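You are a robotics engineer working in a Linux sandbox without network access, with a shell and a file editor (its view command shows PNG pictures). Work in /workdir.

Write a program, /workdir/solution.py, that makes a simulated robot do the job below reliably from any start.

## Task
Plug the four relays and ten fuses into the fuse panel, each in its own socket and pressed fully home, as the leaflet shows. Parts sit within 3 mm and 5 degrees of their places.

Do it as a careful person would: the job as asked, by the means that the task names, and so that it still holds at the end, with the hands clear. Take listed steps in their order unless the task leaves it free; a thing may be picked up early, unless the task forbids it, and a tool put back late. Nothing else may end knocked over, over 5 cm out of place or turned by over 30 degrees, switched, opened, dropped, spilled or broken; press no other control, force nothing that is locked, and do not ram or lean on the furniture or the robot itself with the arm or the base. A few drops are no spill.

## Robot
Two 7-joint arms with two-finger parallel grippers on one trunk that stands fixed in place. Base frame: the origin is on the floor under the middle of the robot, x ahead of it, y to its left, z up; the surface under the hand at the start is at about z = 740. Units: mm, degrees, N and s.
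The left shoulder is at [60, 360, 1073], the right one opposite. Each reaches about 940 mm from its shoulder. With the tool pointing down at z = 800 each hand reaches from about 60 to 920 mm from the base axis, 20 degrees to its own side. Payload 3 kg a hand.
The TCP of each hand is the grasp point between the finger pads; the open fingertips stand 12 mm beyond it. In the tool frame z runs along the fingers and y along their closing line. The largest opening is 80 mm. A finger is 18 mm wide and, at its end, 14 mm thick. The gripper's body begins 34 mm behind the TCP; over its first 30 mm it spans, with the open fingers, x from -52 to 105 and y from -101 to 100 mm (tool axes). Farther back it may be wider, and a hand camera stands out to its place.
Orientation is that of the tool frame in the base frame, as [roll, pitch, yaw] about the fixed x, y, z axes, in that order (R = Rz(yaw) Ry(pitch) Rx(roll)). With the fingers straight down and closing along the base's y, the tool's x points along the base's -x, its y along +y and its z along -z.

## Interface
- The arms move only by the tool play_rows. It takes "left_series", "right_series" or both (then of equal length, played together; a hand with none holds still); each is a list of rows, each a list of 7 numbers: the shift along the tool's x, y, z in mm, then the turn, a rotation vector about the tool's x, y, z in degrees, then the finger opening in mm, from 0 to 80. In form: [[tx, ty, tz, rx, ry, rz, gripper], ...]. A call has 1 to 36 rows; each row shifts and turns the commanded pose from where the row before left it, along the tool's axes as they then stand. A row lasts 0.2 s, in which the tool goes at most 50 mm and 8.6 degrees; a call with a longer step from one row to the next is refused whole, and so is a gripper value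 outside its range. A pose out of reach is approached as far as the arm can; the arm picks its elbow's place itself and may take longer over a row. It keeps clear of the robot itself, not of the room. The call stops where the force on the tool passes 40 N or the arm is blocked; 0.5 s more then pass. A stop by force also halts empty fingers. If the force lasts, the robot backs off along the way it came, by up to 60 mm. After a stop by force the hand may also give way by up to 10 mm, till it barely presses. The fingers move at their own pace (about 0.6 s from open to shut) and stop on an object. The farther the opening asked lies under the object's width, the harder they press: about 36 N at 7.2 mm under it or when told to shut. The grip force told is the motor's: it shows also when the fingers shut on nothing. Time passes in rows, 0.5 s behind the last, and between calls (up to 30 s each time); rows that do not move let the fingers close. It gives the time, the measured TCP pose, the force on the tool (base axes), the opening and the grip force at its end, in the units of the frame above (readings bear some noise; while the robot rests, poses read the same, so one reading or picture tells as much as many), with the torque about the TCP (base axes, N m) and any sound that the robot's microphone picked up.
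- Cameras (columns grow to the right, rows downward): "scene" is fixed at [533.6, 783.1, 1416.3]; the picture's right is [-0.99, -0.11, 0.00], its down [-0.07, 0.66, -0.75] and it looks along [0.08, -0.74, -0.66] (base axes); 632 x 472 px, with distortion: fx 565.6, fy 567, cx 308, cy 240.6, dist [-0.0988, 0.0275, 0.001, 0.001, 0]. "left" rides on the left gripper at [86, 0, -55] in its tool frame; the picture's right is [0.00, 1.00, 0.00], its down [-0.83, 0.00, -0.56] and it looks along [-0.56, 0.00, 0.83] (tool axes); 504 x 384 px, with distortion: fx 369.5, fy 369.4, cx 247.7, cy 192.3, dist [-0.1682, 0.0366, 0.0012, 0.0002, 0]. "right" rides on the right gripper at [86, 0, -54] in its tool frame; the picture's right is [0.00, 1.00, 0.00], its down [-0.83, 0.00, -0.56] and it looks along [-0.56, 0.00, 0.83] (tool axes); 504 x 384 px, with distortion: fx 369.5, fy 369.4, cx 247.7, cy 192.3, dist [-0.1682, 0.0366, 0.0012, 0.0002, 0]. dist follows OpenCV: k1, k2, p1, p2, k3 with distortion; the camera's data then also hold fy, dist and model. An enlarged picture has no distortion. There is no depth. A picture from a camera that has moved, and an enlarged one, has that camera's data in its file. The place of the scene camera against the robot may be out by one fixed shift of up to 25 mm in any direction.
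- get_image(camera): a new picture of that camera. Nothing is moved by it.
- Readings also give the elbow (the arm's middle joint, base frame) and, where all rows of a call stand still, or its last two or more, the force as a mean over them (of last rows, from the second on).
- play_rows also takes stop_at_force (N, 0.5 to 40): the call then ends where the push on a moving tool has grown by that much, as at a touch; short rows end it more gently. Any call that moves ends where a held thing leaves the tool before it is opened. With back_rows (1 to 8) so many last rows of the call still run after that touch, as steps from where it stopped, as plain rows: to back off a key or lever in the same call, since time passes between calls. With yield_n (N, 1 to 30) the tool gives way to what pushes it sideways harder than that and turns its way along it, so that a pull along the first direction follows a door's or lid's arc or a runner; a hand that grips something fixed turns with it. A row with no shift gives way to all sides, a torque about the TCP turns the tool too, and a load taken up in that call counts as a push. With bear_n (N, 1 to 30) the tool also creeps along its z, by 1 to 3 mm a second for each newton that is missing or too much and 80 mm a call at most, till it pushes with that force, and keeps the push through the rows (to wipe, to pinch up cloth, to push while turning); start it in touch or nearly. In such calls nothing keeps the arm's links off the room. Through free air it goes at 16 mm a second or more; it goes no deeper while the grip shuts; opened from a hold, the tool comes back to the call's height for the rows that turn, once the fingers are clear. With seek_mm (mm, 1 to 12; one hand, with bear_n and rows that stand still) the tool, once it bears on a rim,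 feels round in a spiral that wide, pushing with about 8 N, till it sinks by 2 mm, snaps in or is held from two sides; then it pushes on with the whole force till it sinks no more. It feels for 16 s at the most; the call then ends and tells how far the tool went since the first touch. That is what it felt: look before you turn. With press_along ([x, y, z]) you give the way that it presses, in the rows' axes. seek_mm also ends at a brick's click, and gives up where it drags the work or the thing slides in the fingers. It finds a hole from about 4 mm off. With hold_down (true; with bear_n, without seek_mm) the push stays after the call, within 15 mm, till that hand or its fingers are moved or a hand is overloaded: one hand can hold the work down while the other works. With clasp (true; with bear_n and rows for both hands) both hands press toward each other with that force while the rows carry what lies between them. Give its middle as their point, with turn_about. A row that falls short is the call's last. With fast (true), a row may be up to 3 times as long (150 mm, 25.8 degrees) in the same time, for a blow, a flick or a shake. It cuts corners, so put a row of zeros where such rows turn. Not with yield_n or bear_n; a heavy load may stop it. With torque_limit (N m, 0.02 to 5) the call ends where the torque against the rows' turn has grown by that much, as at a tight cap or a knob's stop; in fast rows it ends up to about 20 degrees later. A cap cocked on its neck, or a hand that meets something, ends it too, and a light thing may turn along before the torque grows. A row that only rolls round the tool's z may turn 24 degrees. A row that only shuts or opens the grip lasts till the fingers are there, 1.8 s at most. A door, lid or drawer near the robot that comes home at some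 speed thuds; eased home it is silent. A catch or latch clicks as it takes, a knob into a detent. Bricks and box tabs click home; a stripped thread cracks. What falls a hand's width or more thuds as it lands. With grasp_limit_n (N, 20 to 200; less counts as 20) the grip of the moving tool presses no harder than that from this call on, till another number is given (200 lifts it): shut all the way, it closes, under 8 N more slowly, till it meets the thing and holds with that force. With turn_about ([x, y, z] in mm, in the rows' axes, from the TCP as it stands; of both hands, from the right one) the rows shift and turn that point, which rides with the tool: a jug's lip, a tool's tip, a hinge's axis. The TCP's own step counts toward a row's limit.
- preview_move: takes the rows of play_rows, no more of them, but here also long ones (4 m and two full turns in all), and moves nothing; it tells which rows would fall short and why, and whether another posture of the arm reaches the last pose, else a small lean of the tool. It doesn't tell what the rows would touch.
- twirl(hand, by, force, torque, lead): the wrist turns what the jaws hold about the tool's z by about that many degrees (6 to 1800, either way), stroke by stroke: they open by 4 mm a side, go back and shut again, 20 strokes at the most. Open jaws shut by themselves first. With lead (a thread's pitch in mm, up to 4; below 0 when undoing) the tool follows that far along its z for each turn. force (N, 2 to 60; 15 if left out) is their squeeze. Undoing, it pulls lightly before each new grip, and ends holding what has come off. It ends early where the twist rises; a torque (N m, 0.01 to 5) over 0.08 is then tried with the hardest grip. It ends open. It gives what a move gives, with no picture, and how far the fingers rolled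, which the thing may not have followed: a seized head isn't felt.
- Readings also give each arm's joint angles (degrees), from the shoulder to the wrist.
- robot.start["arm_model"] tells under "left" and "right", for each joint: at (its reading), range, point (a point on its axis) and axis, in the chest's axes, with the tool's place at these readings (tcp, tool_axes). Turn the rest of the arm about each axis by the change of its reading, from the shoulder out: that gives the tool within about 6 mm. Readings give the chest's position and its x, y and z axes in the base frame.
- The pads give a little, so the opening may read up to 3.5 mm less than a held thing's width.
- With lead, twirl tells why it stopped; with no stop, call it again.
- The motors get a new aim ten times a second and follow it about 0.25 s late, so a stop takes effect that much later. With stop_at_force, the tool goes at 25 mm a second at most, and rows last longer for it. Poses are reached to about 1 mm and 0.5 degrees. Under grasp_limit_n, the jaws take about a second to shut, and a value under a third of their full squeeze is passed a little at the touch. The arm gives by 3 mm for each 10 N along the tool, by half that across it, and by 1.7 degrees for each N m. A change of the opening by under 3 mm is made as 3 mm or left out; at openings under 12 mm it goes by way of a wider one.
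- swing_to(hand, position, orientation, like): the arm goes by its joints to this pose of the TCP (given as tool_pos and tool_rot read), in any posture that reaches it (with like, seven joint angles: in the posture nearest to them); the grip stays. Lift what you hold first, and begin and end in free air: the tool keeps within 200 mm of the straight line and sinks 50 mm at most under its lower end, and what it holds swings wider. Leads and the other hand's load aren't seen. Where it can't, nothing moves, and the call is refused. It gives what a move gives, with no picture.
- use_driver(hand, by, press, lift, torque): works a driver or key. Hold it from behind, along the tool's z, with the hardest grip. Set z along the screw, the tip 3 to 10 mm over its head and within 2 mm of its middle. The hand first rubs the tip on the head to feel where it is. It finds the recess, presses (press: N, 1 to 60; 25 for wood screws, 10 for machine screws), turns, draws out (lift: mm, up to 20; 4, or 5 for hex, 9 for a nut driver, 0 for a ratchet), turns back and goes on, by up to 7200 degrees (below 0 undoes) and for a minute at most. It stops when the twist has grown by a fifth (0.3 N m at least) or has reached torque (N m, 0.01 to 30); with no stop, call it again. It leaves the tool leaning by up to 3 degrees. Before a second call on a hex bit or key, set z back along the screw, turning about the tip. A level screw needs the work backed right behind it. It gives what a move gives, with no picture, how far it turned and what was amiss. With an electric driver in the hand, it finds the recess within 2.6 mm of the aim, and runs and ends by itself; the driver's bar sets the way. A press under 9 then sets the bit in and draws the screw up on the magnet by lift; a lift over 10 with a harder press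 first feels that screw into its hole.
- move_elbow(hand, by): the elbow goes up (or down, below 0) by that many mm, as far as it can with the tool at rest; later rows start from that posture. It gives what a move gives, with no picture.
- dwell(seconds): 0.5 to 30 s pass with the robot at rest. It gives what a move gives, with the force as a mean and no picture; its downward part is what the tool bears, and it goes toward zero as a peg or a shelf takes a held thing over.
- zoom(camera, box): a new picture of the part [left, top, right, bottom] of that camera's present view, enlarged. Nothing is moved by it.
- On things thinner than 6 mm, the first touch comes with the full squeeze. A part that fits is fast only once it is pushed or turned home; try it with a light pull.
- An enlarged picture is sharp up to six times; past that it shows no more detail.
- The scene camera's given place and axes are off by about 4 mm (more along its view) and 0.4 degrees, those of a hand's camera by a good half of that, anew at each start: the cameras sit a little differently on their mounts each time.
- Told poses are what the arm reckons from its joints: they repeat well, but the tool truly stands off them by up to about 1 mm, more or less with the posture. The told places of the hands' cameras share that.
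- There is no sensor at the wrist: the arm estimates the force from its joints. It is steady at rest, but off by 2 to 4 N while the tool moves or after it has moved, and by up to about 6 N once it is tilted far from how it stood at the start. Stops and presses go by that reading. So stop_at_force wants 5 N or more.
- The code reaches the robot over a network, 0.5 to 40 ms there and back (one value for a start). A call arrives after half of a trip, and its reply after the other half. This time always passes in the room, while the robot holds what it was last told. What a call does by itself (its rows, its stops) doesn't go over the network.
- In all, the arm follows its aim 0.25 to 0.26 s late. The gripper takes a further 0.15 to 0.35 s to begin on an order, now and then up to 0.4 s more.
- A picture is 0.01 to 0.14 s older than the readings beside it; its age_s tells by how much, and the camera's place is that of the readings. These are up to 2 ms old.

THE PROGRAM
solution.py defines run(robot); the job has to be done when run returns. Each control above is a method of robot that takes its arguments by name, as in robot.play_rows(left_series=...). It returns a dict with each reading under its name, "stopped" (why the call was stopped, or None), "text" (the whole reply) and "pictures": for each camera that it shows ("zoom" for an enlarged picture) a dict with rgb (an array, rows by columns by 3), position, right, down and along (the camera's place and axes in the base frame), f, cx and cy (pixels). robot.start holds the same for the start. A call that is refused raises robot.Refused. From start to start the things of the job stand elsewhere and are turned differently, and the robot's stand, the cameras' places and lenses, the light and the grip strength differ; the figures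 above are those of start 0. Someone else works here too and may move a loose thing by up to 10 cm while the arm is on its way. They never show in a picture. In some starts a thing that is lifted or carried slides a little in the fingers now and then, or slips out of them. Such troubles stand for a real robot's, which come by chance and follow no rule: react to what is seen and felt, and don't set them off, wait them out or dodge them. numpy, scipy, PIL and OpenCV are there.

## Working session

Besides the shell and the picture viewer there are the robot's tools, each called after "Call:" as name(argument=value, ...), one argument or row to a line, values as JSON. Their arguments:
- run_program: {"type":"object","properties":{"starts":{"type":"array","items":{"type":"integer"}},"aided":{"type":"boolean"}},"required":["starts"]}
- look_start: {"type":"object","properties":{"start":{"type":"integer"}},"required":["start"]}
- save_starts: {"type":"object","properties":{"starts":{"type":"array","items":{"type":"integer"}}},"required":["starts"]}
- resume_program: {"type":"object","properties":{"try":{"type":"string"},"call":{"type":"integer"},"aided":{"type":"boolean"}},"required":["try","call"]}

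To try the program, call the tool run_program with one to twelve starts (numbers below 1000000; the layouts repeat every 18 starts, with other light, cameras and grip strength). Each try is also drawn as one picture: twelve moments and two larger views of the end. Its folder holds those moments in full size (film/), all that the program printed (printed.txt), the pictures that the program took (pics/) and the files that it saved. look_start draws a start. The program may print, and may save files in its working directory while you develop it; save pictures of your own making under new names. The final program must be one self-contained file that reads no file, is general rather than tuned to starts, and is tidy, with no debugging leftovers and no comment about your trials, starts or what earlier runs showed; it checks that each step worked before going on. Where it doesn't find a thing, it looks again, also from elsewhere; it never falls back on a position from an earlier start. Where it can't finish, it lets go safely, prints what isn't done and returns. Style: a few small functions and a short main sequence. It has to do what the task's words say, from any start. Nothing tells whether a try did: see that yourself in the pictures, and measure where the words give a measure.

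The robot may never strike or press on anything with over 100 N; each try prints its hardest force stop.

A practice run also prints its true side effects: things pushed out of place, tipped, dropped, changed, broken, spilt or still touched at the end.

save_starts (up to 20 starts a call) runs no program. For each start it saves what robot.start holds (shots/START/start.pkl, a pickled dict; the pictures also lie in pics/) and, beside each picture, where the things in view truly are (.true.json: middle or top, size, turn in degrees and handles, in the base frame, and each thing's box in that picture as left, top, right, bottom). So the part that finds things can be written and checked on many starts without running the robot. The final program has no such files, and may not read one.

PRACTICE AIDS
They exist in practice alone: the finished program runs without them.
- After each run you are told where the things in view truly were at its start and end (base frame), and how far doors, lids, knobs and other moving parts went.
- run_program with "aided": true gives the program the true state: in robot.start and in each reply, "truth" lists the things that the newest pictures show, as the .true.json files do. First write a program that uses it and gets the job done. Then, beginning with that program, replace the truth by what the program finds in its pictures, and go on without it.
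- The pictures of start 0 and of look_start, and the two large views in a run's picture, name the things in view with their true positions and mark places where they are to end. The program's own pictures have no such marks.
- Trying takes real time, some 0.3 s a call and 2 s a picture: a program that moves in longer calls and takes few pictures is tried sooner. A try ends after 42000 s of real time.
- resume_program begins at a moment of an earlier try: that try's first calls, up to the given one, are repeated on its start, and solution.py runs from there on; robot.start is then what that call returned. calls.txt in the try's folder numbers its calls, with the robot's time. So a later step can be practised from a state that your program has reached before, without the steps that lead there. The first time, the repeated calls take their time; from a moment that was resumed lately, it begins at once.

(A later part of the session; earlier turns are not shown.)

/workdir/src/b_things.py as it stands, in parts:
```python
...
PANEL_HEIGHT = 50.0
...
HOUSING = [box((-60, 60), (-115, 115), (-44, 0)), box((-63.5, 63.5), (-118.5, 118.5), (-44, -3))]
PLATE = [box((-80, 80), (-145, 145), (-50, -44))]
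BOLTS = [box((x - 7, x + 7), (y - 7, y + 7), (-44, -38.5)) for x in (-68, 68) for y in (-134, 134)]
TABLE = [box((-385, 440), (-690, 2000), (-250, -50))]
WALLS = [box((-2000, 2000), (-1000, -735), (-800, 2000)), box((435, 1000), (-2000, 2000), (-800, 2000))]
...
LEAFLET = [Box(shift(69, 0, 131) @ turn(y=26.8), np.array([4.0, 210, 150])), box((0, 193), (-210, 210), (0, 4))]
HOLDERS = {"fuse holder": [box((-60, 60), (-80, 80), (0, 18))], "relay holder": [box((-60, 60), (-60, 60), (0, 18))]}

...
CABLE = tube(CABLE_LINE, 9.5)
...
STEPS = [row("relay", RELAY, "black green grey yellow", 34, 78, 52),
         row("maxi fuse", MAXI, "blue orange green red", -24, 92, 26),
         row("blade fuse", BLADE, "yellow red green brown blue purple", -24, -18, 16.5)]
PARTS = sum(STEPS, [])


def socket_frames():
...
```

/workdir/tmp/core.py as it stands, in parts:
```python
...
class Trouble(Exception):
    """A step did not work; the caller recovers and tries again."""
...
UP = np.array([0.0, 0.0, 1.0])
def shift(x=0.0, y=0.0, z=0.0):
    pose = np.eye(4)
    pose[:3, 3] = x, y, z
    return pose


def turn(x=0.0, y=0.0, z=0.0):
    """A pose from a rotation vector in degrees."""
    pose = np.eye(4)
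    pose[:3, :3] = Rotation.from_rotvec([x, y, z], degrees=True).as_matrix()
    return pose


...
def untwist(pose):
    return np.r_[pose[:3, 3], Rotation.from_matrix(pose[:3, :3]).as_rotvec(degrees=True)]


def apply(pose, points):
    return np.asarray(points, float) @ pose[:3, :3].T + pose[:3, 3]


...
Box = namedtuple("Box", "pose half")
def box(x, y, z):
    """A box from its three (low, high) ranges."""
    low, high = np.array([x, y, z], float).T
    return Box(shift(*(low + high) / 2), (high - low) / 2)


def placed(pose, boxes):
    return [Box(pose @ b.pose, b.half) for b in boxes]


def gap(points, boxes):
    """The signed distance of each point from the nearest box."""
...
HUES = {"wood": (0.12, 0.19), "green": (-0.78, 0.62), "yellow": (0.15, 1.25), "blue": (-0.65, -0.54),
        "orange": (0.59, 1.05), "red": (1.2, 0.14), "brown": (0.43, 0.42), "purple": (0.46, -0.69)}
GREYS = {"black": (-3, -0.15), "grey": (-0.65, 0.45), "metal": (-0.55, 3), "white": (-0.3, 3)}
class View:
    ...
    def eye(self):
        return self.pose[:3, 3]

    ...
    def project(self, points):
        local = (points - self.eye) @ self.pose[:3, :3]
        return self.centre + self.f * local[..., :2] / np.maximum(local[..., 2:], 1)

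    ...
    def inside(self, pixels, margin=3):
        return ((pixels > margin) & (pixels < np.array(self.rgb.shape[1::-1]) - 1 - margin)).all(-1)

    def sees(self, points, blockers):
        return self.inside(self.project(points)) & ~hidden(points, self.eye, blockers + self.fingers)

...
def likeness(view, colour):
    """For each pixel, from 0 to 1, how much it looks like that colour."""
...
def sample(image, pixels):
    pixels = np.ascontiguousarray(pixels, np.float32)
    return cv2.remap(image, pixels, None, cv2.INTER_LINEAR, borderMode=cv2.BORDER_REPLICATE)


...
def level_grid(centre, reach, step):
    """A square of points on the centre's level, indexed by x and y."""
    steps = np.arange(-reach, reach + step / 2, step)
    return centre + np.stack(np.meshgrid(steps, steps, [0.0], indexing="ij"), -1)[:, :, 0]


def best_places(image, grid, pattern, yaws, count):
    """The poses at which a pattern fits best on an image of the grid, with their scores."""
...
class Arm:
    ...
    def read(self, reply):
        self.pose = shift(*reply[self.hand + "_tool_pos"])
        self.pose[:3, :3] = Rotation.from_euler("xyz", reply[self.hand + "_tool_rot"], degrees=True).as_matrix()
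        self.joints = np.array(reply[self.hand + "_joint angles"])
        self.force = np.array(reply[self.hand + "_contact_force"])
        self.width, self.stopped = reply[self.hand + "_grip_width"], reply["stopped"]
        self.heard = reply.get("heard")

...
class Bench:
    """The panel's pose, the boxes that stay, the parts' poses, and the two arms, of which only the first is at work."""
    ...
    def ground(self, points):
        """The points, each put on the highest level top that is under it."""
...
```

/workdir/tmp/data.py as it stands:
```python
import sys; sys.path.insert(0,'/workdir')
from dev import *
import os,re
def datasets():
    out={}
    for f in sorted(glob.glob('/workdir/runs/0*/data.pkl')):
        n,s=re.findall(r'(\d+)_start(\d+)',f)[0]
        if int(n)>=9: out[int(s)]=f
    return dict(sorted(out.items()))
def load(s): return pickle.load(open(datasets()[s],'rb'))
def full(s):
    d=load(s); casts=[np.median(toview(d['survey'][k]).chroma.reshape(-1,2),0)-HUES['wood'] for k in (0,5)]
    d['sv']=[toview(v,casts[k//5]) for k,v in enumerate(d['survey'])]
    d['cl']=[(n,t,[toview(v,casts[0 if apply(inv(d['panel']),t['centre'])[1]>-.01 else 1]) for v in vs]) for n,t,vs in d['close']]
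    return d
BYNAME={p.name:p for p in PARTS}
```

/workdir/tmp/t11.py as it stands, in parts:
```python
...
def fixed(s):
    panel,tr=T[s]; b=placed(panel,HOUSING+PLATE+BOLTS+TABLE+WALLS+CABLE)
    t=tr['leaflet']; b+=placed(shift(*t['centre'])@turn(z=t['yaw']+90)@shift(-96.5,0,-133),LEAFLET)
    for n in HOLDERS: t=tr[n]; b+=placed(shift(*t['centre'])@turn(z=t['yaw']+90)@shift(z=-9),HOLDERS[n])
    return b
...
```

View /workdir/tmp/v.png

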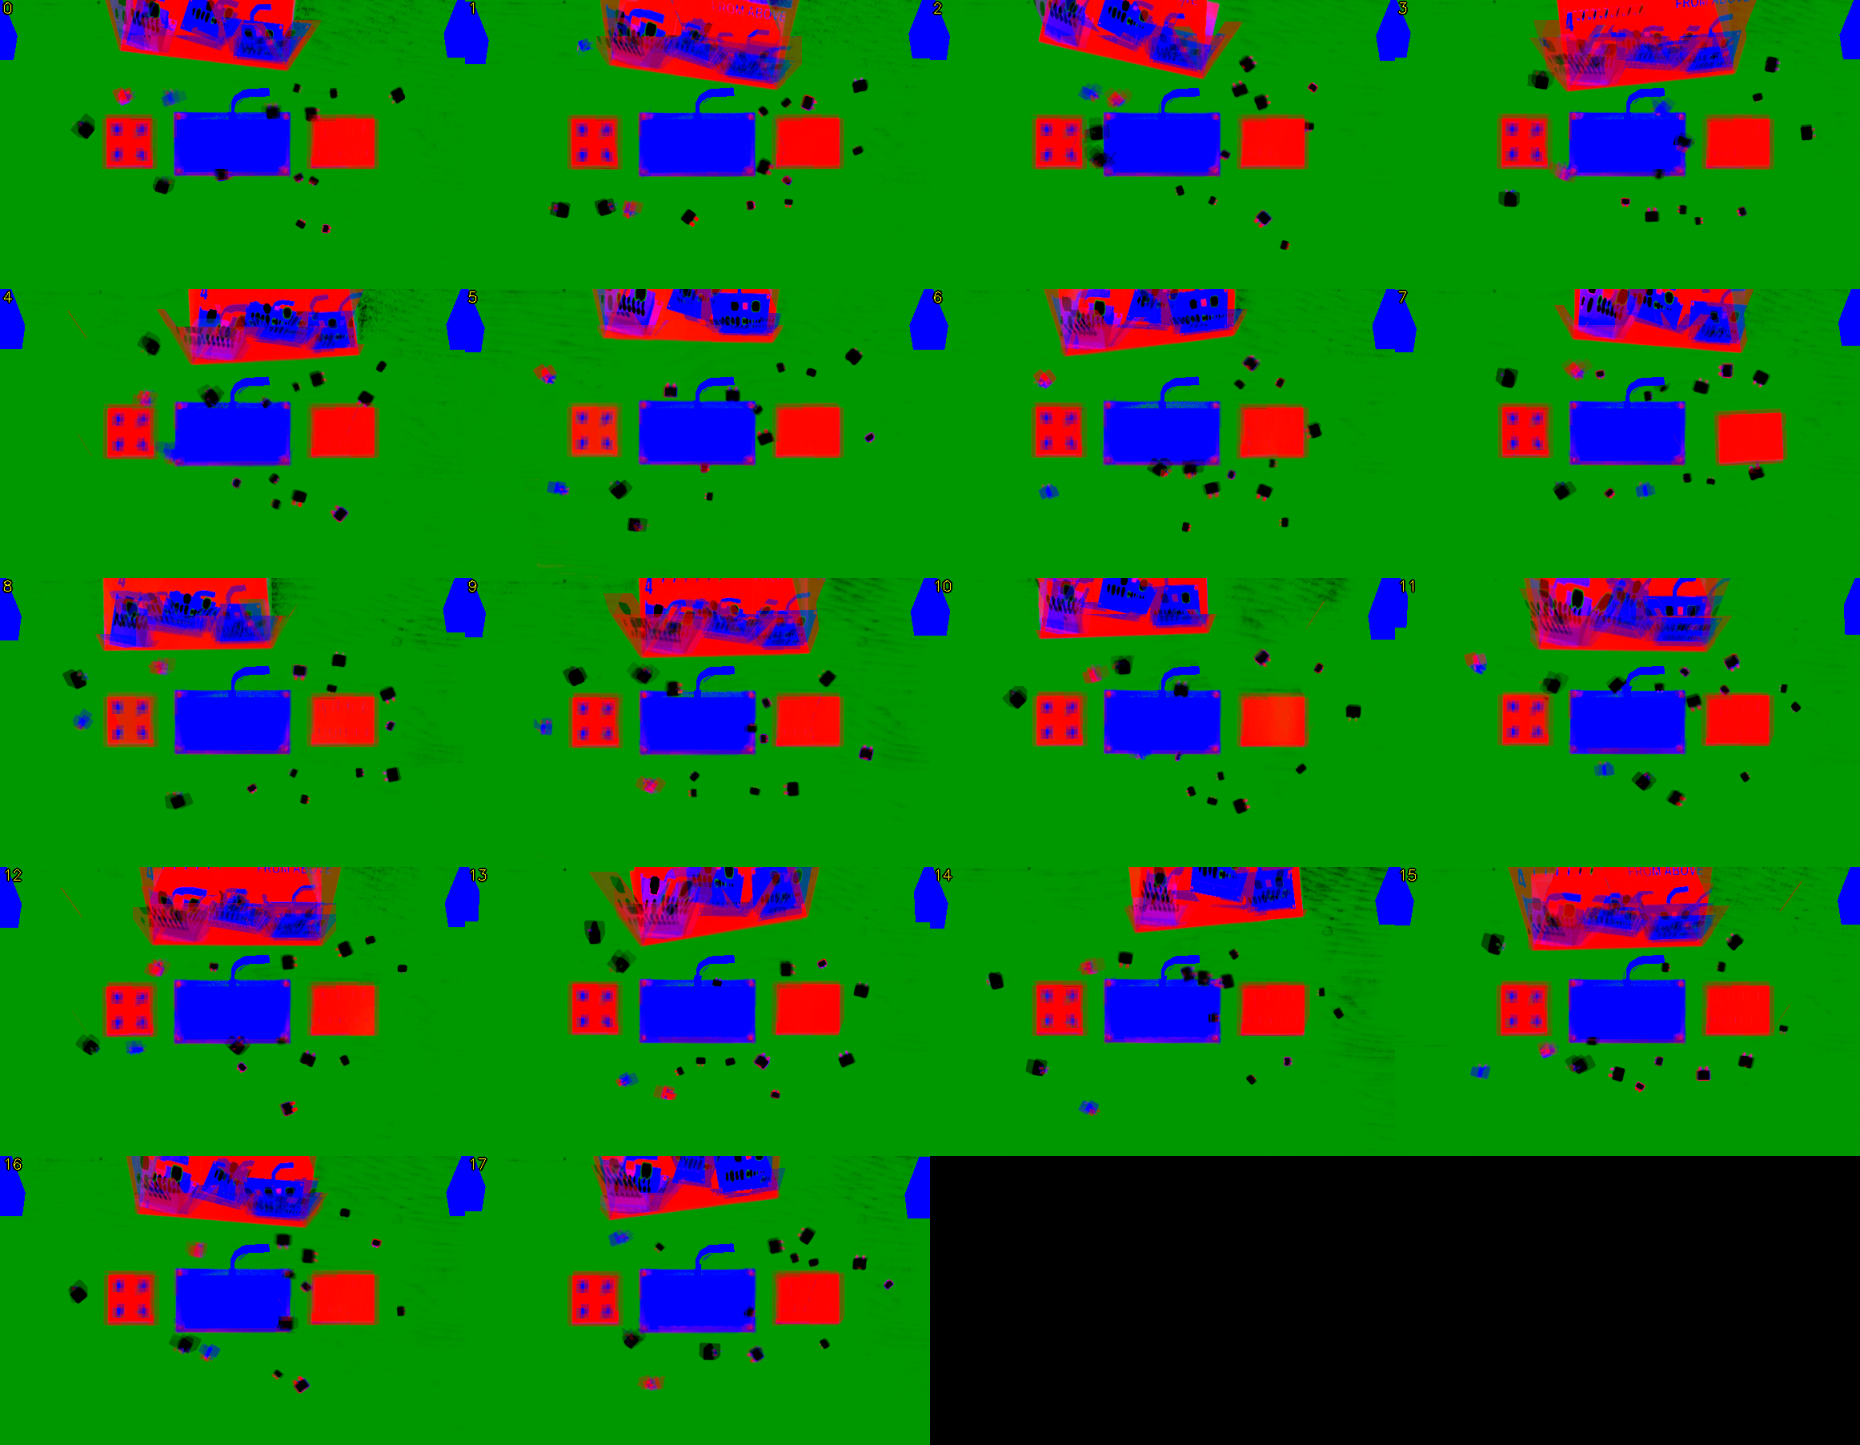

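```bash
cd /workdir; export OMP_NUM_THREADS=1 OPENBLAS_NUM_THREADS=1; cat > src/i_find.py <<'E'


# ---------------------------------------------------------------- finding things

def table_grid(panel, height):
    return level_grid(apply(panel, [0, 0, height - PANEL_HEIGHT]), 570, 2)[115:-115]


def overview(views, grid, colours, blockers):
    """For each colour, how much the grid's points look like it in the views that see them."""
    total, count = np.zeros((len(colours), *grid.shape[:2])), np.zeros(grid.shape[:2])
    for view in views:
        pixels = view.project(grid)
        seen = view.inside(pixels)
        seen[seen] = view.sees(grid[seen], blockers)
        total += seen * np.array([sample(likeness(view, colour), pixels) for colour in colours])
        count += seen
    return total / np.maximum(count, 1)


def white_patch(views, panel, height, patch, border, yaws):
    """The pose on the table of a white patch, given as a box, that has none of its like within a border box."""
    grid, cells = table_grid(panel, height), level_grid(np.zeros(3), 2 * int(border.half.max() * 0.6 + 6), 2)
    inner = np.clip(0.5 - gap(cells, [patch]) / 2, 0, 1)
    white = overview(views, grid, ["white"], placed(panel, HOUSING))[0]
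    score, pose = best_places(white, grid, 2 * inner - (gap(cells, [border]) < 0), yaws, 1)[0]
    if score < 0.4:
        raise Trouble("the leaflet or a holder is not seen")
    return pose @ shift(z=-height)


def furniture(views, panel):
    """The boxes of the leaflet, by the white margin along its foot, and of the two empty holders."""
    foot = white_patch(views, panel, 0, box((0, 9), (-210, 210), (-9, 9)), box((-9, 9), (-230, 230), (-9, 9)), np.arange(-30, 31))
    boxes = placed(foot, LEAFLET)
    for holder in HOLDERS:
        patch, border = (Box(np.eye(4), holder.half + more) for more in (0, 12))
        boxes += placed(white_patch(views, panel, 2 * holder.half[2], patch, border, np.arange(-45, 46)), [holder])
    return boxes


def spots(bench, views):
    """The colours and places of the patches that nothing known explains."""
    grid = bench.ground(table_grid(bench.panel, 0)) + 5 * UP
    known = [Box(b.pose, b.half + 2.5) for b in bench.boxes()]
    open_table = grid[..., 2] < grid[..., 2].min() + 1
    found = []
    for colour, image in zip(COLOURS, overview(views, grid, COLOURS, known)):
        patches = cv2.morphologyEx(np.uint8((image > 0.35) & (open_table | (colour in HUES))), cv2.MORPH_OPEN, np.ones((2, 2)))
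        count, labels = cv2.connectedComponents(patches)
        for k in range(1, count):
            weights = image[labels == k]
            if weights.sum() > 5:
                found.append((colour, np.average(grid[labels == k], 0, weights) - 5 * UP, 4 * weights.sum()))
    return found
E
python - <<'E'
s=open('src/b_things.py').read()
s=s.replace('''HOLDERS = {"fuse holder": [box((-60, 60), (-80, 80), (0, 18))], "relay holder": [box((-60, 60), (-60, 60), (0, 18))]}''','''HOLDERS = [box((-60, 60), (-80, 80), (0, 18)), box((-60, 60), (-60, 60), (0, 18))]''')
s=s.replace("PARTS = sum(STEPS, [])\n","PARTS = sum(STEPS, [])\nCOLOURS = sorted({part.colour for part in PARTS})\n")
open('src/b_things.py','w').write(s)
s=open('tmp/t11.py').read()
s=s.replace("for n in HOLDERS: t=tr[n]; b+=placed(shift(*t['centre'])@turn(z=t['yaw']+90)@shift(z=-9),HOLDERS[n])","for n,h in zip(('fuse holder','relay holder'),HOLDERS): t=tr[n]; b+=placed(shift(*t['centre'])@turn(z=t['yaw']+90)@shift(z=-9),[h])")
open('tmp/t11.py','w').write(s)
E
cat > tmp/t24.py <<'E'
import sys; sys.path.insert(0,'/workdir/tmp')
from data import *
from t11 import T,fixed
from multiprocessing import Pool
def job(s):
    d=full(s); panel=d['panel']; t0=time.time(); tr=T[s][1]
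    f=furniture(d['sv'],panel); t1=time.time()
    out=f'{s} '+' '.join(str(untwist(inv(a.pose)@b.pose)[[0,1,5]].round(1)) for a,b in zip(fixed(s)[-3:],f[1:]))
    b=Bench.__new__(Bench); b.panel=panel; b.poses={}; b.fixed=placed(panel,HOUSING+PLATE+BOLTS+TABLE+WALLS+CABLE)+f
    sp=spots(b,d['sv']); out+=f' t {t1-t0:.1f} {time.time()-t1:.1f}\n   '
    used=set()
    for p in PARTS:
        if p.name not in tr: out+=f'[{p.name} notruth] '; continue
        c=[(norm(x[:2]-tr[p.name]['centre'][:2]),i,a) for i,(col,x,a) in enumerate(sp) if col==p.colour]
        e=min(c) if c else (999,-1,0)
        if e[0]<30: used.add(e[1])
        out+=f'{e[0]:.0f}/{e[2]:.0f} ' if e[0]<30 else f'[MISS {p.name}] '
    out+='\n   extra: '+', '.join(f'{col} {apply(inv(panel),x)[:2].round()} {a:.0f} ({min((round(norm(x[:2]-t["centre"][:2])),n) for n,t in tr.items())})' for i,(col,x,a) in enumerate(sp) if i not in used)
    return out
if __name__=='__main__':
    for o in Pool(2).imap(job,[int(a) for a in sys.argv[1:]] or range(18)): print(o,flush=True)
E
time python tmp/t24.py
```

```text
0 [ 2.1 -3.  -0. ] [-0.1  0.5  0. ] [  -0.1 -551.5    0. ] t 6.1 4.3
   7/655 3/581 9/1192 1/956 11/211 7/570 4/168 7/522 6/215 3/172 4/112 6/238 5/124 5/131 
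   extra: black [-27. 287.] 311 ((41, 'relay holder')), black [-27. 229.] 256 ((37, 'relay holder')), black [ 36. 228.] 341 ((46, 'relay holder')), black [ 36. 289.] 360 ((49, 'relay holder')), black [ 97. -89.] 26 ((16, 'green maxi fuse')), black [109. 267.] 256 ((6, 'grey relay')), blue [-85.  28.] 48 ((12, 'blue maxi fuse')), brown [ 124. -410.] 245 ((7, 'orange maxi fuse')), green [ 74. -97.] 302 ((10, 'green maxi fuse')), grey [-211. -241.] 42 ((4, 'blue blade fuse')), grey [-190. -177.] 35 ((7, 'red blade fuse')), grey [ -99. -199.] 23 ((5, 'green blade fuse')), grey [ -89. -170.] 38 ((5, 'purple blade fuse')), grey [  3. 260.] 12437 ((6, 'relay holder')), grey [  69. -213.] 51 ((13, 'red maxi fuse')), grey [  85. -211.] 40 ((14, 'red maxi fuse')), grey [ 98. -88.] 51 ((17, 'green maxi fuse')), grey [  99. -104.] 46 ((16, 'green maxi fuse')), grey [113. 160.] 407 ((12, 'black relay'))
1 [ 2.4 -4.  -0. ] [ 1.3 -0.9  0. ] [   1.3 -552.9    0. ] t 6.3 4.3
   15/565 5/695 7/972 8/905 7/463 8/493 2/535 7/479 2/188 5/156 5/160 6/201 1/79 3/153 
   extra: black [-166.  174.] 210 ((5, 'grey relay')), black [-153.  214.] 22 ((14, 'yellow relay')), black [ -86. -230.] 20 ((7, 'blue blade fuse')), black [-26. 229.] 314 ((38, 'relay holder')), black [-27. 287.] 359 ((40, 'relay holder')), black [ 36. 227.] 352 ((47, 'relay holder')), black [ 37. 288.] 369 ((49, 'relay holder')), black [ 101. -288.] 32 ((10, 'blue maxi fuse')), brown [-181.   26.] 175 ((10, 'orange maxi fuse')), grey [-198.   16.] 57 ((13, 'orange maxi fuse')), grey [-186.    4.] 77 ((14, 'orange maxi fuse')), grey [-158.  356.] 67 ((16, 'green relay')), grey [-154.  217.] 60 ((11, 'yellow relay')), grey [-151. -140.] 36 ((7, 'purple blade fuse')), grey [-155. -225.] 52 ((5, 'brown blade fuse')), grey [ -89. -224.]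 139 ((2, 'blue blade fuse')), grey [ -70. -178.] 52 ((13, 'red maxi fuse')), grey [ -55. -184.] 59 ((16, 'red maxi fuse')), grey [  5. 261.] 12216 ((6, 'relay holder')), grey [  95. -281.] 197 ((2, 'blue maxi fuse'))
2 [2.7 1.4 0. ] [ 0.9 -0.6  0. ] [   0.9 -552.6    0. ] t 6.2 4.1
   9/739 8/598 6/1007 5/720 9/490 6/570 4/575 4/562 4/204 6/101 5/154 5/211 3/140 5/162 
   extra: black [-196. -247.] 22 ((7, 'blue maxi fuse')), black [-187. -236.] 23 ((12, 'blue maxi fuse')), black [-27. 230.] 255 ((37, 'relay holder')), black [-28. 288.] 317 ((41, 'relay holder')), black [ 35. 289.] 358 ((49, 'relay holder')), black [ 35. 229.] 307 ((46, 'relay holder')), black [104. 110.] 238 ((2, 'grey relay')), brown [ 106. -243.] 256 ((7, 'orange maxi fuse')), green [-40. 143.] 52 ((18, 'green relay')), grey [-199. -247.] 77 ((10, 'blue maxi fuse')), grey [-187. -236.] 85 ((12, 'blue maxi fuse')), grey [  4. 261.] 12314 ((7, 'relay holder')), grey [ 105. -265.] 31 ((15, 'orange maxi fuse')), grey [118. 169.] 139 ((6, 'black relay')), grey [129. 191.] 217 ((19, 'black relay')), grey [ 120. -259.] 26 ((16, 'orange maxi fuse')), grey [ 148. -378.] 49 ((5, 'blue blade fuse')), grey [ 149. -176.] 26 ((16, 'red maxi fuse')), grey [ 155. -191.] 26 ((16, 'red maxi fuse')), grey [ 203. -229.] 34 ((15, 'green maxi fuse')), grey [ 216. -219.] 22 ((15, 'green maxi fuse'))
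3 [ 2.3 -1.1 -0. ] [0.4 0.1 0. ] [   0.4 -551.9    0. ] t 6.2 4.2
   11/636 4/753 5/851 3/1073 10/324 6/591 6/561 5/553 5/131 4/160 3/162 4/186 5/139 5/174 
   extra: black [-163.  -51.] 21 ((16, 'red maxi fuse')), black [-119.  287.] 38 ((20, 'green relay')), black [-74. 158.] 430 ((1, 'grey relay')), black [-27. 229.] 273 ((37, 'relay holder')), black [-25. 287.] 312 ((39, 'relay holder')), black [ 35. 228.] 331 ((46, 'relay holder')), black [ 36. 288.] 351 ((50, 'relay holder')), black [ 204. -374.] 23 ((13, 'green maxi fuse')), blue [   7. -151.] 124 ((13, 'blue maxi fuse')), brown [  29. -444.] 256 ((8, 'orange maxi fuse')), grey [-193. -187.] 20 ((7, 'brown blade fuse')), grey [-171. -278.] 60 ((5, 'purple blade fuse')), grey [-162.  -68.] 49 ((15, 'red maxi fuse')), grey [-163.  -52.] 51 ((15, 'red maxi fuse')), grey [-150.    7.] 92 ((3, 'blue blade fuse')), grey [-119.  287.] 38 ((20, 'green relay')), grey [  3. 260.] 12500 ((6, 'relay holder')), grey [  23. -464.] 21 ((13, 'orange maxi fuse')), grey [ 188. -372.] 28 ((13, 'green maxi fuse')), grey [ 204. -374.] 24 ((13, 'green maxi fuse'))
4 [1.5 3.  0. ] [1. 2. 0.] [   1. -550.    0.] t 6.2 4.2
   10/565 2/580 [MISS grey relay] 10/900 3/441 9/499 8/531 8/542 6/192 2/141 5/143 6/212 4/114 2/167 
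   extra: black [-192. -255.] 60 ((13, 'blue maxi fuse')), black [-29. 284.] 329 ((41, 'relay holder')), black [-29. 227.] 261 ((39, 'relay holder')), black [ 33. 226.] 324 ((44, 'relay holder')), black [ 34. 285.] 296 ((47, 'relay holder')), black [ 78. 215.] 242 ((10, 'grey relay')), brown [-155. -167.] 250 ((11, 'orange maxi fuse')), brown [ 280. -322.] 23 ((129, 'yellow blade fuse')), green [77. 56.] 133 ((16, 'green relay')), grey [-195. -256.] 204 ((12, 'blue maxi fuse')), grey [-177. -169.] 72 ((12, 'orange maxi fuse')), grey [-174. -153.] 61 ((15, 'orange maxi fuse')), grey [-122.   -1.] 26 ((7, 'purple blade fuse')), grey [-58. 156.] 226 ((2, 'black relay')), grey [  9. 255.] 13419 ((10, 'relay holder')), grey [  71. -330.] 21 ((8, 'green maxi fuse')), grey [  76. -315.] 51 ((16, 'green maxi fuse')), grey [ 87. -81.] 20 ((9, 'blue blade fuse')), grey [ 134. -228.] 24 ((11, 'red maxi fuse')), grey [ 149. -224.] 24 ((15, 'red maxi fuse'))
5 [ 4.1  0.1 -1. ] [-0.3  0.4  0. ] [  -0.3 -551.6    0. ] t 6.2 4.3
   10/885 9/432 15/1245 8/557 4/460 4/516 4/552 5/563 4/124 3/167 4/160 3/204 5/113 5/48 
   extra: black [-24. 287.] 299 ((40, 'relay holder')), black [-23. 228.] 270 ((37, 'relay holder')), black [ -18. -430.] 41 ((2, 'blue blade fuse')), black [ 38. 228.] 314 ((46, 'relay holder')), black [ 39. 288.] 315 ((50, 'relay holder')), black [111. -94.] 26 ((14, 'green maxi fuse')), black [113. -80.] 37 ((16, 'green maxi fuse')), black [136. 368.] 390 ((1, 'grey relay')), brown [ -14. -168.] 288 ((5, 'orange maxi fuse')), grey [-234.  143.] 60 ((9, 'green relay')), grey [-144.  331.] 166 ((8, 'black relay')), grey [-90. -18.] 196 ((3, 'purple blade fuse')), grey [  7. 258.] 12136 ((7, 'relay holder')), grey [ -18. -429.] 78 ((3, 'blue blade fuse')), grey [   1. -154.]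 50 ((16, 'orange maxi fuse')), grey [   7. -170.] 47 ((16, 'orange maxi fuse')), grey [94. 72.] 51 ((16, 'blue maxi fuse')), grey [111. -96.] 48 ((14, 'green maxi fuse')), grey [112. -80.] 43 ((16, 'green maxi fuse')), grey [120.  74.] 74 ((14, 'blue maxi fuse')), grey [119.  58.] 61 ((14, 'blue maxi fuse')), grey [232. 130.] 26 ((139, 'blue maxi fuse')), grey [234. 179.] 69 ((169, 'blue maxi fuse')), grey [237. 220.] 21 ((178, 'grey relay'))
6 [ 2.8 -4.3  0. ] [-0.5 -0.7  0. ] [  -0.5 -550.7    0. ] t 6.6 4.3
   5/777 8/307 10/1214 7/281 6/504 6/530 [MISS green maxi fuse] 6/545 3/146 3/178 6/131 5/157 5/144 3/167 
   extra: black [-24. 231.] 260 ((37, 'relay holder')), black [-23. 289.] 305 ((41, 'relay holder')), black [ 38. 230.] 322 ((45, 'relay holder')), black [ 40. 291.] 330 ((51, 'relay holder')), black [125. 294.] 344 ((1, 'grey relay')), black [ 183. -229.] 20 ((8, 'blue maxi fuse')), black [264. 249.] 228 ((146, 'grey relay')), brown [   6. -379.] 251 ((6, 'orange maxi fuse')), green [-138. -122.] 546 ((63, 'blue blade fuse')), green [-75. -68.] 36 ((23, 'green relay')), grey [-236.  -65.] 49 ((5, 'green blade fuse')), grey [-165. -253.] 62 ((14, 'red maxi fuse')), grey [-159. -238.] 64 ((16, 'red maxi fuse')), grey [-157. -118.] 74 ((52, 'green maxi fuse')), grey [-154. -134.] 71 ((64, 'blue blade fuse')), grey [-129.  285.] 45 ((20, 'black relay')), grey [-109. -177.] 55 ((4, 'blue blade fuse')), grey [-106.  -67.] 156 ((9, 'green relay')), grey [-100.   -7.] 161 ((9, 'yellow relay')), grey [  8. 261.] 12559 ((8, 'relay holder')), grey [  -9. -363.] 27 ((16, 'orange maxi fuse')), grey [   6. -360.] 30 ((15, 'orange maxi fuse')), grey [ 164. -210.] 73 ((19, 'blue maxi fuse')), grey [ 178. -235.] 40 ((11, 'blue maxi fuse')), grey [ 189. -223.] 38 ((13, 'blue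 maxi fuse')), grey [265. 250.] 365 ((147, 'grey relay')), yellow [-76.   8.] 39 ((20, 'yellow relay'))
7 [3.2 0.7 0. ] [-0.9 -0.2 -1. ] [ -15.9 -581.2    2. ] t 6.7 4.2
   3/733 2/535 9/1148 6/1046 5/472 6/544 6/531 6/453 6/71 3/156 4/163 3/203 4/130 4/157 
   extra: black [-26. 226.] 239 ((38, 'relay holder')), black [-26. 285.] 283 ((39, 'relay holder')), black [ 36. 226.] 300 ((47, 'relay holder')), black [ 36. 287.] 346 ((48, 'relay holder')), black [147. 122.] 279 ((2, 'grey relay')), black [ 148. -232.] 25 ((13, 'blue maxi fuse')), black [ 163. -231.] 33 ((14, 'blue maxi fuse')), brown [ 115. -180.] 305 ((7, 'orange maxi fuse')), grey [-157.  -32.] 25 ((15, 'black relay')), grey [-156.   39.] 59 ((5, 'purple blade fuse')), grey [-127.  -41.] 59 ((18, 'black relay')), grey [ -84. -307.] 36 ((17, 'red maxi fuse')), grey [ -81. -323.] 33 ((14, 'red maxi fuse')), grey [  5. 258.] 12836 ((6, 'relay holder')), grey [ 119. -330.] 31 ((13, 'green maxi fuse')), grey [ 127. -316.] 28 ((15, 'green maxi fuse')), grey [ 130. -194.] 23 ((14, 'orange maxi fuse')), grey [140.  68.] 73 ((4, 'blue blade fuse')), grey [ 147. -232.] 90 ((14, 'blue maxi fuse')), grey [ 167. -240.] 107 ((12, 'blue maxi fuse'))
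8 [ 2.9 -0.  -0. ] [-0.6  2.3  0. ] [  -0.6 -547.7    0. ] t 6.1 4.3
   8/618 2/584 4/1042 12/1063 8/531 7/613 8/552 5/573 3/217 5/164 6/167 3/230 3/143 5/161 
   extra: black [-27. 226.] 295 ((38, 'relay holder')), black [-28. 285.] 320 ((42, 'relay holder')), black [ 35. 227.] 344 ((44, 'relay holder')), black [ 36. 287.] 361 ((49, 'relay holder')), black [113. 367.] 42 ((14, 'yellow relay')), black [128. 172.] 166 ((8, 'grey relay')), brown [ 152. -263.] 221 ((9, 'orange maxi fuse')), grey [-177.  140.] 38 ((18, 'green relay')), grey [-171.  -53.] 48 ((4, 'purple blade fuse')), grey [-142. -382.] 27 ((16, 'red maxi fuse')), grey [-126. -379.] 26 ((16, 'red maxi fuse')), grey [  3. 258.] 11216 ((6, 'relay holder')), grey [ -4. 379.] 271 ((10, 'black relay')), grey [  -5. -383.] 37 ((9, 'blue blade fuse')), grey [  52. -385.] 50 ((14, 'green maxi fuse')), grey [  58. -400.] 46 ((10, 'green maxi fuse')), grey [ 112. -172.] 72 ((11, 'blue maxi fuse')), grey [ 114. -156.] 84 ((15, 'blue maxi fuse')), grey [113. 367.] 36 ((14, 'yellow relay'))
9 [ 1.3  1.6 -0. ] [0.8 1.9 0. ] [   0.8 -550.1    0. ] t 6.5 4.2
   3/630 10/662 1/992 1/1088 6/427 4/527 5/495 11/270 3/119 3/147 2/136 2/196 5/114 5/178 
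   extra: black [-171.  120.] 98 ((13, 'grey relay')), black [ -65. -431.] 35 ((11, 'blue maxi fuse')), black [ -61. -417.] 24 ((13, 'blue maxi fuse')), black [-30. 285.] 288 ((42, 'relay holder')), black [-29. 225.] 223 ((40, 'relay holder')), black [ 33. 226.] 271 ((44, 'relay holder')), black [ 33. 286.] 294 ((47, 'relay holder')), brown [ 109. -321.] 359 ((4, 'orange maxi fuse')), grey [-175. -221.] 49 ((14, 'green maxi fuse')), grey [-159. -221.] 44 ((16, 'green maxi fuse')), grey [ -89. -415.] 80 ((19, 'blue maxi fuse')), grey [ -65. -432.] 76 ((12, 'blue maxi fuse')), grey [ -61. -415.] 64 ((14, 'blue maxi fuse')), grey [  2. 258.] 11979 ((6, 'relay holder')), grey [ -37. -170.] 77 ((5, 'blue blade fuse')), grey [-25. 372.] 39 ((12, 'black relay')), grey [-20. 385.] 241 ((11, 'black relay')), grey [ -0. 373.] 37 ((14, 'black relay')), grey [  54. -178.] 39 ((5, 'purple blade fuse')), grey [94. 44.] 49 ((13, 'red maxi fuse')), red [76. 62.] 204 ((13, 'red maxi fuse'))
10 [ 2.9 -1.   0. ] [-0.5 -0.3  0. ] [  -2.5 -552.3    0. ] t 6.3 4.6
   6/160 7/743 4/1029 2/959 6/486 7/549 3/176 6/525 2/182 4/154 3/172 5/236 [MISS blue blade fuse] 3/164 
   extra: black [-91. -39.] 42 ((2, 'blue blade fuse')), black [-26. 227.] 334 ((39, 'relay holder')), black [-27. 287.] 301 ((40, 'relay holder')), black [ 36. 228.] 300 ((46, 'relay holder')), black [ 36. 288.] 300 ((48, 'relay holder')), black [ 98. -54.] 21 ((16, 'green maxi fuse')), black [100. -38.] 25 ((15, 'green maxi fuse')), black [133. 171.] 23 ((15, 'grey relay')), brown [  29. -474.] 421 ((8, 'orange maxi fuse')), green [ 75. -44.] 243 ((11, 'green maxi fuse')), grey [-209. -214.] 47 ((14, 'red maxi fuse')), grey [-194. -208.] 47 ((15, 'red maxi fuse')), grey [-92. -36.] 57 ((3, 'blue blade fuse')), grey [-88.  57.]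 85 ((9, 'black relay')), grey [  4. 260.] 13039 ((5, 'relay holder')), grey [ 98. -54.] 38 ((15, 'green maxi fuse')), grey [100. -37.] 44 ((16, 'green maxi fuse')), grey [ 145. -252.] 66 ((13, 'blue maxi fuse')), grey [ 161. -263.] 90 ((13, 'blue maxi fuse'))
11 [2.7 0.8 0. ] [-0.7  1.4  0. ] [  -0.7 -548.6    0. ] t 6.7 4.4
   4/723 3/743 18/1212 4/796 8/527 8/555 8/516 8/539 6/183 1/183 4/141 2/230 5/153 2/186 
   extra: black [-137.  -51.] 38 ((12, 'green relay')), black [-26. 227.] 301 ((38, 'relay holder')), black [-26. 285.] 293 ((40, 'relay holder')), black [ 36. 226.] 332 ((47, 'relay holder')), black [ 37. 286.] 355 ((49, 'relay holder')), black [135. 370.] 683 ((4, 'grey relay')), black [ 130. -147.] 32 ((3, 'blue blade fuse')), black [ 137. -266.] 97 ((7, 'blue maxi fuse')), brown [  53. -162.] 227 ((9, 'orange maxi fuse')), green [79. 33.] 23 ((14, 'green maxi fuse')), grey [-204. -130.] 69 ((13, 'red maxi fuse')), grey [-190. -138.] 67 ((13, 'red maxi fuse')), grey [-131.  -45.] 20 ((16, 'green relay')), grey [-103.   53.] 24 ((20, 'black relay')), grey [  6. 257.] 12119 ((6, 'relay holder')), grey [  33. -161.] 52 ((14, 'orange maxi fuse')), grey [  38. -177.] 54 ((13, 'orange maxi fuse')), grey [  74. -234.] 57 ((9, 'purple blade fuse')), grey [ 128. -146.] 71 ((1, 'blue blade fuse')), grey [ 132. -258.] 75 ((14, 'blue maxi fuse')), grey [ 139. -274.] 76 ((11, 'blue maxi fuse')), grey [ 167. -264.] 21 ((22, 'blue maxi fuse')), grey [180. 174.] 45 ((89, 'yellow relay'))
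12 [1.4 1.7 0. ] [0.9 1.7 0. ] [   0.9 -550.3    0. ] t 6.1 4.5
   6/758 5/457 6/1136 12/572 8/421 8/568 4/549 7/579 4/209 5/174 3/158 4/61 3/149 5/165 
   extra: black [-58. 232.] 24 ((41, 'black relay')), black [-28. 227.] 302 ((38, 'relay holder')), black [-29. 286.] 317 ((42, 'relay holder')), black [ 33. 228.] 301 ((43, 'relay holder')), black [ 33. 288.] 302 ((48, 'relay holder')), black [103. 180.] 178 ((6, 'grey relay')), brown [ 122. -132.] 208 ((12, 'orange maxi fuse')), brown [ 126. -149.] 22 ((6, 'orange maxi fuse')), green [-77.  -8.] 31 ((16, 'green relay')), grey [-244. -156.] 76 ((11, 'blue maxi fuse')), grey [-246. -125.] 24 ((20, 'blue maxi fuse')), grey [-228. -150.] 74 ((14, 'blue maxi fuse')), grey [-145.  -17.] 70 ((6, 'blue blade fuse')), grey [-134.  -28.] 39 ((10, 'blue blade fuse')), grey [-108. -203.] 49 ((14, 'green maxi fuse')), grey [-102. -188.] 36 ((16, 'green maxi fuse')), grey [-91. 232.] 51 ((10, 'black relay')), grey [  1. 260.] 12938 ((6, 'relay holder')), grey [104.  49.] 44 ((6, 'purple blade fuse')), grey [ 116. -156.] 32 ((12, 'orange maxi fuse')), grey [ 132. -154.] 28 ((14, 'orange maxi fuse')), grey [ 140. -267.] 27 ((13, 'red maxi fuse')), grey [ 154. -260.] 22 ((16, 'red maxi fuse'))
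13 [ 3. -1. -0.] [0.1 0.8 0. ] [   0.1 -551.2    0. ] t 7.3 4.6
   6/589 9/1044 4/969 9/861 5/494 5/593 4/505 6/576 4/185 2/153 3/165 5/202 4/113 2/151 
   extra: black [-215.   77.] 31 ((9, 'grey relay')), black [-122. -175.] 68 ((11, 'blue maxi fuse')), black [-109. -356.] 32 ((14, 'green maxi fuse')), black [-109. -164.] 48 ((13, 'blue maxi fuse')), black [-102. -371.] 30 ((15, 'green maxi fuse')), black [-27. 227.] 287 ((38, 'relay holder')), black [-26. 285.] 305 ((39, 'relay holder')), black [ 36. 227.] 304 ((46, 'relay holder')), black [ 37. 286.] 339 ((49, 'relay holder')), brown [  51. -407.] 317 ((5, 'orange maxi fuse')), grey [-199. -197.] 67 ((7, 'purple blade fuse')), grey [-178.  192.] 228 ((11, 'black relay')), grey [-124. -175.] 109 ((11, 'blue maxi fuse')), grey [-134. -150.] 34 ((18, 'blue maxi fuse')), grey [-109. -356.] 45 ((15, 'green maxi fuse')), grey [-109. -164.] 70 ((14, 'blue maxi fuse')), grey [-102. -371.] 38 ((15, 'green maxi fuse')), grey [  5. 258.] 12208 ((7, 'relay holder')), grey [  97. -237.] 37 ((13, 'red maxi fuse')), grey [ 118. -314.] 68 ((3, 'blue blade fuse')), grey [ 113. -237.] 28 ((14, 'red maxi fuse'))
14 [ 2.7 -1.3 -1. ] [-2.3 -0.4  0. ] [  -2.3 -552.4    0. ] t 6.6 4.6
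   4/738 11/755 5/884 6/758 5/436 8/91 7/562 8/565 4/231 3/166 3/173 4/237 3/128 3/205 
   extra: black [-149.  292.] 74 ((13, 'green relay')), black [-122. -319.] 24 ((4, 'blue blade fuse')), black [-24. 227.] 190 ((38, 'relay holder')), black [-25. 286.] 241 ((38, 'relay holder')), black [ 37. 226.] 240 ((49, 'relay holder')), black [ 37. 288.] 296 ((50, 'relay holder')), black [ 92. -76.] 33 ((11, 'blue maxi fuse')), black [ 98. 171.] 26 ((12, 'grey relay')), black [107. -71.] 59 ((14, 'blue maxi fuse')), brown [ 74. -98.] 184 ((11, 'orange maxi fuse')), brown [ 96. -99.] 150 ((14, 'orange maxi fuse')), grey [-243.  185.] 602 ((2, 'black relay')), grey [-149.  295.] 142 ((10, 'green relay')), grey [-123. -319.] 42 ((5, 'blue blade fuse')), grey [  4. 259.] 12794 ((6, 'relay holder')), grey [  65. -148.] 21 ((10, 'green maxi fuse')), grey [ 71. 437.] 34 ((17, 'yellow relay')), grey [  91. -117.] 28 ((15, 'orange maxi fuse')), grey [ 93. -77.] 56 ((13, 'blue maxi fuse')), grey [108. -72.] 52 ((15, 'blue maxi fuse')), grey [113.  87.] 44 ((13, 'red maxi fuse')), grey [115. 104.] 47 ((13, 'red maxi fuse')), orange [ 91. -99.] 295 ((9, 'orange maxi fuse'))
15 [ 2.4 -3.7  0. ] [ 0.1 -1.   0. ] [   0.1 -553.     0. ] t 6.3 4.5
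   8/739 9/617 5/948 14/992 4/501 6/509 5/529 6/564 4/194 1/75 3/169 4/222 4/137 4/175 
   extra: black [-162. -206.] 24 ((18, 'blue maxi fuse')), black [-143. -189.] 56 ((12, 'blue maxi fuse')), black [-144.   39.] 24 ((17, 'orange maxi fuse')), black [-140.  135.] 44 ((11, 'green relay')), black [-112. -306.] 25 ((14, 'green maxi fuse')), black [-103.  198.] 393 ((1, 'grey relay')), black [-25. 228.] 268 ((38, 'relay holder')), black [-26. 287.] 259 ((39, 'relay holder')), black [ 36. 228.] 259 ((47, 'relay holder')), black [ 37. 288.] 286 ((49, 'relay holder')), black [185. 239.] 60 ((91, 'yellow relay')), brown [-158.   22.] 264 ((7, 'orange maxi fuse')), grey [-195.  -26.] 93 ((5, 'blue blade fuse')), grey [-171. -187.] 58 ((17, 'blue maxi fuse')), grey [-164.  371.] 27 ((16, 'black relay')), grey [-160.   43.] 45 ((14, 'orange maxi fuse')), grey [-145. -188.] 140 ((10, 'blue maxi fuse')), grey [-144.   39.] 34 ((16, 'orange maxi fuse')), grey [-141.  137.] 56 ((13, 'green relay')), grey [-138.  353.] 48 ((17, 'black relay')), grey [-137.  367.] 22 ((20, 'black relay')), grey [-111. -306.] 39 ((15, 'green maxi fuse')), grey [-107. -291.] 35 ((14, 'green maxi fuse')), grey [  4. 261.] 13064 ((6, 'relay holder')), grey [161. 312.] 28 ((14, 'yellow relay')), grey [181. 239.] 76 ((89, 'yellow relay')), grey [ 178. -248.] 25 ((14, 'red maxi fuse')), grey [ 190. -260.] 24 ((15, 'red maxi fuse'))
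16 [ 1.3 -5.5  0. ] [-0.3  1.8  0. ] [  -0.3 -550.2    0. ] t 6.3 4.6
   10/718 11/630 5/892 3/915 4/451 8/564 6/569 5/170 7/38 4/170 6/142 4/205 4/134 3/177 
   extra: black [-126.  128.] 51 ((10, 'green relay')), black [-27. 225.] 258 ((40, 'relay holder')), black [-28. 283.] 322 ((40, 'relay holder')), black [ 35. 224.] 316 ((46, 'relay holder')), black [ 35. 283.] 320 ((46, 'relay holder')), black [ 136. -351.] 23 ((9, 'blue blade fuse')), black [ 135. -116.] 24 ((13, 'green maxi fuse')), black [138.  81.] 39 ((13, 'grey relay')), brown [ 112. -184.] 210 ((11, 'orange maxi fuse')), grey [-200. -163.] 188 ((12, 'blue maxi fuse')), grey [-191. -108.] 44 ((7, 'brown blade fuse')), grey [-142.   67.] 229 ((12, 'black relay')), grey [-127.  129.] 67 ((11, 'green relay')), grey [  4. 256.] 12513 ((4, 'relay holder')), grey [  29. -175.] 58 ((7, 'purple blade fuse')), grey [ 101. -205.] 34 ((14, 'orange maxi fuse')), grey [ 117. -206.] 34 ((13, 'orange maxi fuse')), grey [ 133. -132.] 46 ((13, 'green maxi fuse')), grey [ 134. -116.] 48 ((15, 'green maxi fuse')), grey [ 136. -352.] 56 ((8, 'blue blade fuse')), yellow [  58. -138.] 21 ((9, 'yellow blade fuse'))
17 [ 2.4 -0.9  1. ] [0.9 1.9 0. ] [   0.9 -550.1    0. ] t 6.5 4.4
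   10/832 3/565 2/906 8/1030 6/502 4/576 4/568 8/579 3/195 5/177 5/165 2/228 2/131 7/199 
   extra: black [-213.  114.] 126 ((4, 'grey relay')), black [-149. -139.] 38 ((11, 'blue maxi fuse')), black [-136. -131.] 46 ((15, 'blue maxi fuse')), black [-129.  -43.] 29 ((10, 'yellow relay')), black [-57. 221.] 24 ((66, 'green relay')), black [-28. 227.] 339 ((39, 'relay holder')), black [-27. 285.] 281 ((41, 'relay holder')), black [ 34. 227.] 324 ((43, 'relay holder')), black [ 35. 286.] 345 ((48, 'relay holder')), brown [ 158. -273.] 276 ((4, 'orange maxi fuse')), grey [-144. -134.] 166 ((11, 'blue maxi fuse')), grey [  2. 259.] 12737 ((5, 'relay holder')), grey [  43. -469.] 29 ((9, 'blue blade fuse')), grey [ 107. -413.] 27 ((15, 'green maxi fuse')), grey [ 107. -396.] 30 ((17, 'green maxi fuse')), grey [ 130. -211.] 37 ((12, 'red maxi fuse')), grey [149. 203.] 141 ((18, 'black relay')), grey [ 145. -208.] 31 ((14, 'red maxi fuse')), grey [155. 174.] 29 ((11, 'black relay')), grey [162. 184.] 26 ((11, 'black relay')), grey [ 161. -253.] 29 ((17, 'orange maxi fuse'))
real	1m43.960s
user	3m16.898s
sys	0m2.371s
```

```bash
cd /workdir; export OMP_NUM_THREADS=1 OPENBLAS_NUM_THREADS=1; cat > tmp/t25.py <<'E'
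import sys; sys.path.insert(0,'/workdir/tmp')
from data import *
from t11 import T,fixed,R
from multiprocessing import Pool
def body_pixels(shape,pose,view,blockers):
    pts=apply(pose,shape.middle+np.array(list(itertools.product(np.linspace(-.8,.8,7),repeat=3)))*[shape.width/2,shape.thickness/2,shape.height/2])
    return view.project(pts[view.sees(pts,blockers)])[None]
def job(s):
    d=full(s); P={n:p for ss,n,p in R if ss==s}; out=f'{s} '; fx=fixed(s)
    for n,t,vs in d['cl']:
        if n not in P or not vs: continue
        part=BYNAME[n]; vals=[]
        for v in vs:
            px=body_pixels(part.shape,P[n],v,fx[:2])
            if px.shape[1]==0: vals.append(9); continue
            if part.colour in GREYS:
                wood=likeness(v,'wood')>.5; w=np.median(v.light[wood]) if wood.mean()>.05 else 5.2
                vals.append(np.median(sample(v.light,px))-w)
            else: vals.append(sample(likeness(v,part.colour),px).mean())
        if part.colour in GREYS: out+=f'{n[:5]} {np.round(vals,2)} '
        elif min(vals)<.6: out+=f'| {n} {np.round(vals,2)} '
    return out
if __name__=='__main__':
    for o in Pool(2).imap(job,range(18)): print(o,flush=True)
E
python tmp/t25.py
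```

```text
0 black [-0.91 -0.75] grey  [0.14 0.15] | orange maxi fuse [1.  0.1] 
1 black [-1.] grey  [0.03 0.13] | green blade fuse [1.   0.08] | purple blade fuse [1.   0.38] 
2 black [-0.62 -0.74] grey  [0.13 0.07] | yellow blade fuse [1.   0.08] 
3 grey  [ 0.05 -0.43] black [-0.5  -0.26] | orange maxi fuse [0.99 0.38] | yellow blade fuse [1.   0.46] | brown blade fuse [0.99 0.09] | purple blade fuse [1.   0.07] 
4 black [-0.41 -0.61] grey  [0.14 0.19] | brown blade fuse [0.99 0.03] 
5 black [-0.6  -0.81] grey  [ 0.03 -0.18] 
6 black [-0.6  -0.83] grey  [0.09 0.03] | yellow blade fuse [1.   0.51] | red blade fuse [1.   0.14] | brown blade fuse [1.   0.02] 
7 grey  [ 0.05 -0.21] black [-0.52 -0.64] | red blade fuse [1.   0.16] 
8 black [-0.63 -0.75] grey  [0.04] | red maxi fuse [1.   0.08] | green blade fuse [1.   0.47] 
9 black [-0.56 -0.64] grey  [ 0.09 -0.04] | green maxi fuse [1.   0.55] | red blade fuse [1.  0.4] | purple blade fuse [1.   0.47] 
10 black [-0.63 -0.82] grey  [0.09 0.07] | red maxi fuse [1.  0.1] | green blade fuse [1.   0.11] | brown blade fuse [0.99 0.13] 
11 black [-0.39 -0.71] grey  [ 0.07 -0.32] | yellow blade fuse [1.   0.03] | red blade fuse [1.   0.19] | purple blade fuse [1.   0.07] 
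12 black [-0.65 -0.81] grey  [0.19 0.21] | blue maxi fuse [0.99 0.07] | yellow blade fuse [1.   0.08] 
13 black [-0.5  -0.91] grey  [0.17 0.02] 
14 black [-0.5  -0.71] grey  [0.13 0.15] | yellow blade fuse [1.   0.05] | red blade fuse [1.   0.53] 
15 black [-0.57 -0.75] grey  [0.16 0.09] 
16 black [-0.49 -0.73] grey  [0.08 0.15] | red maxi fuse [1.  0.2] 
17 black [-0.6] grey  [ 0.09 -0.01] | blue maxi fuse [0.75 0.48] | yellow blade fuse [1.   0.16] | green blade fuse [1.   0.15] 
```

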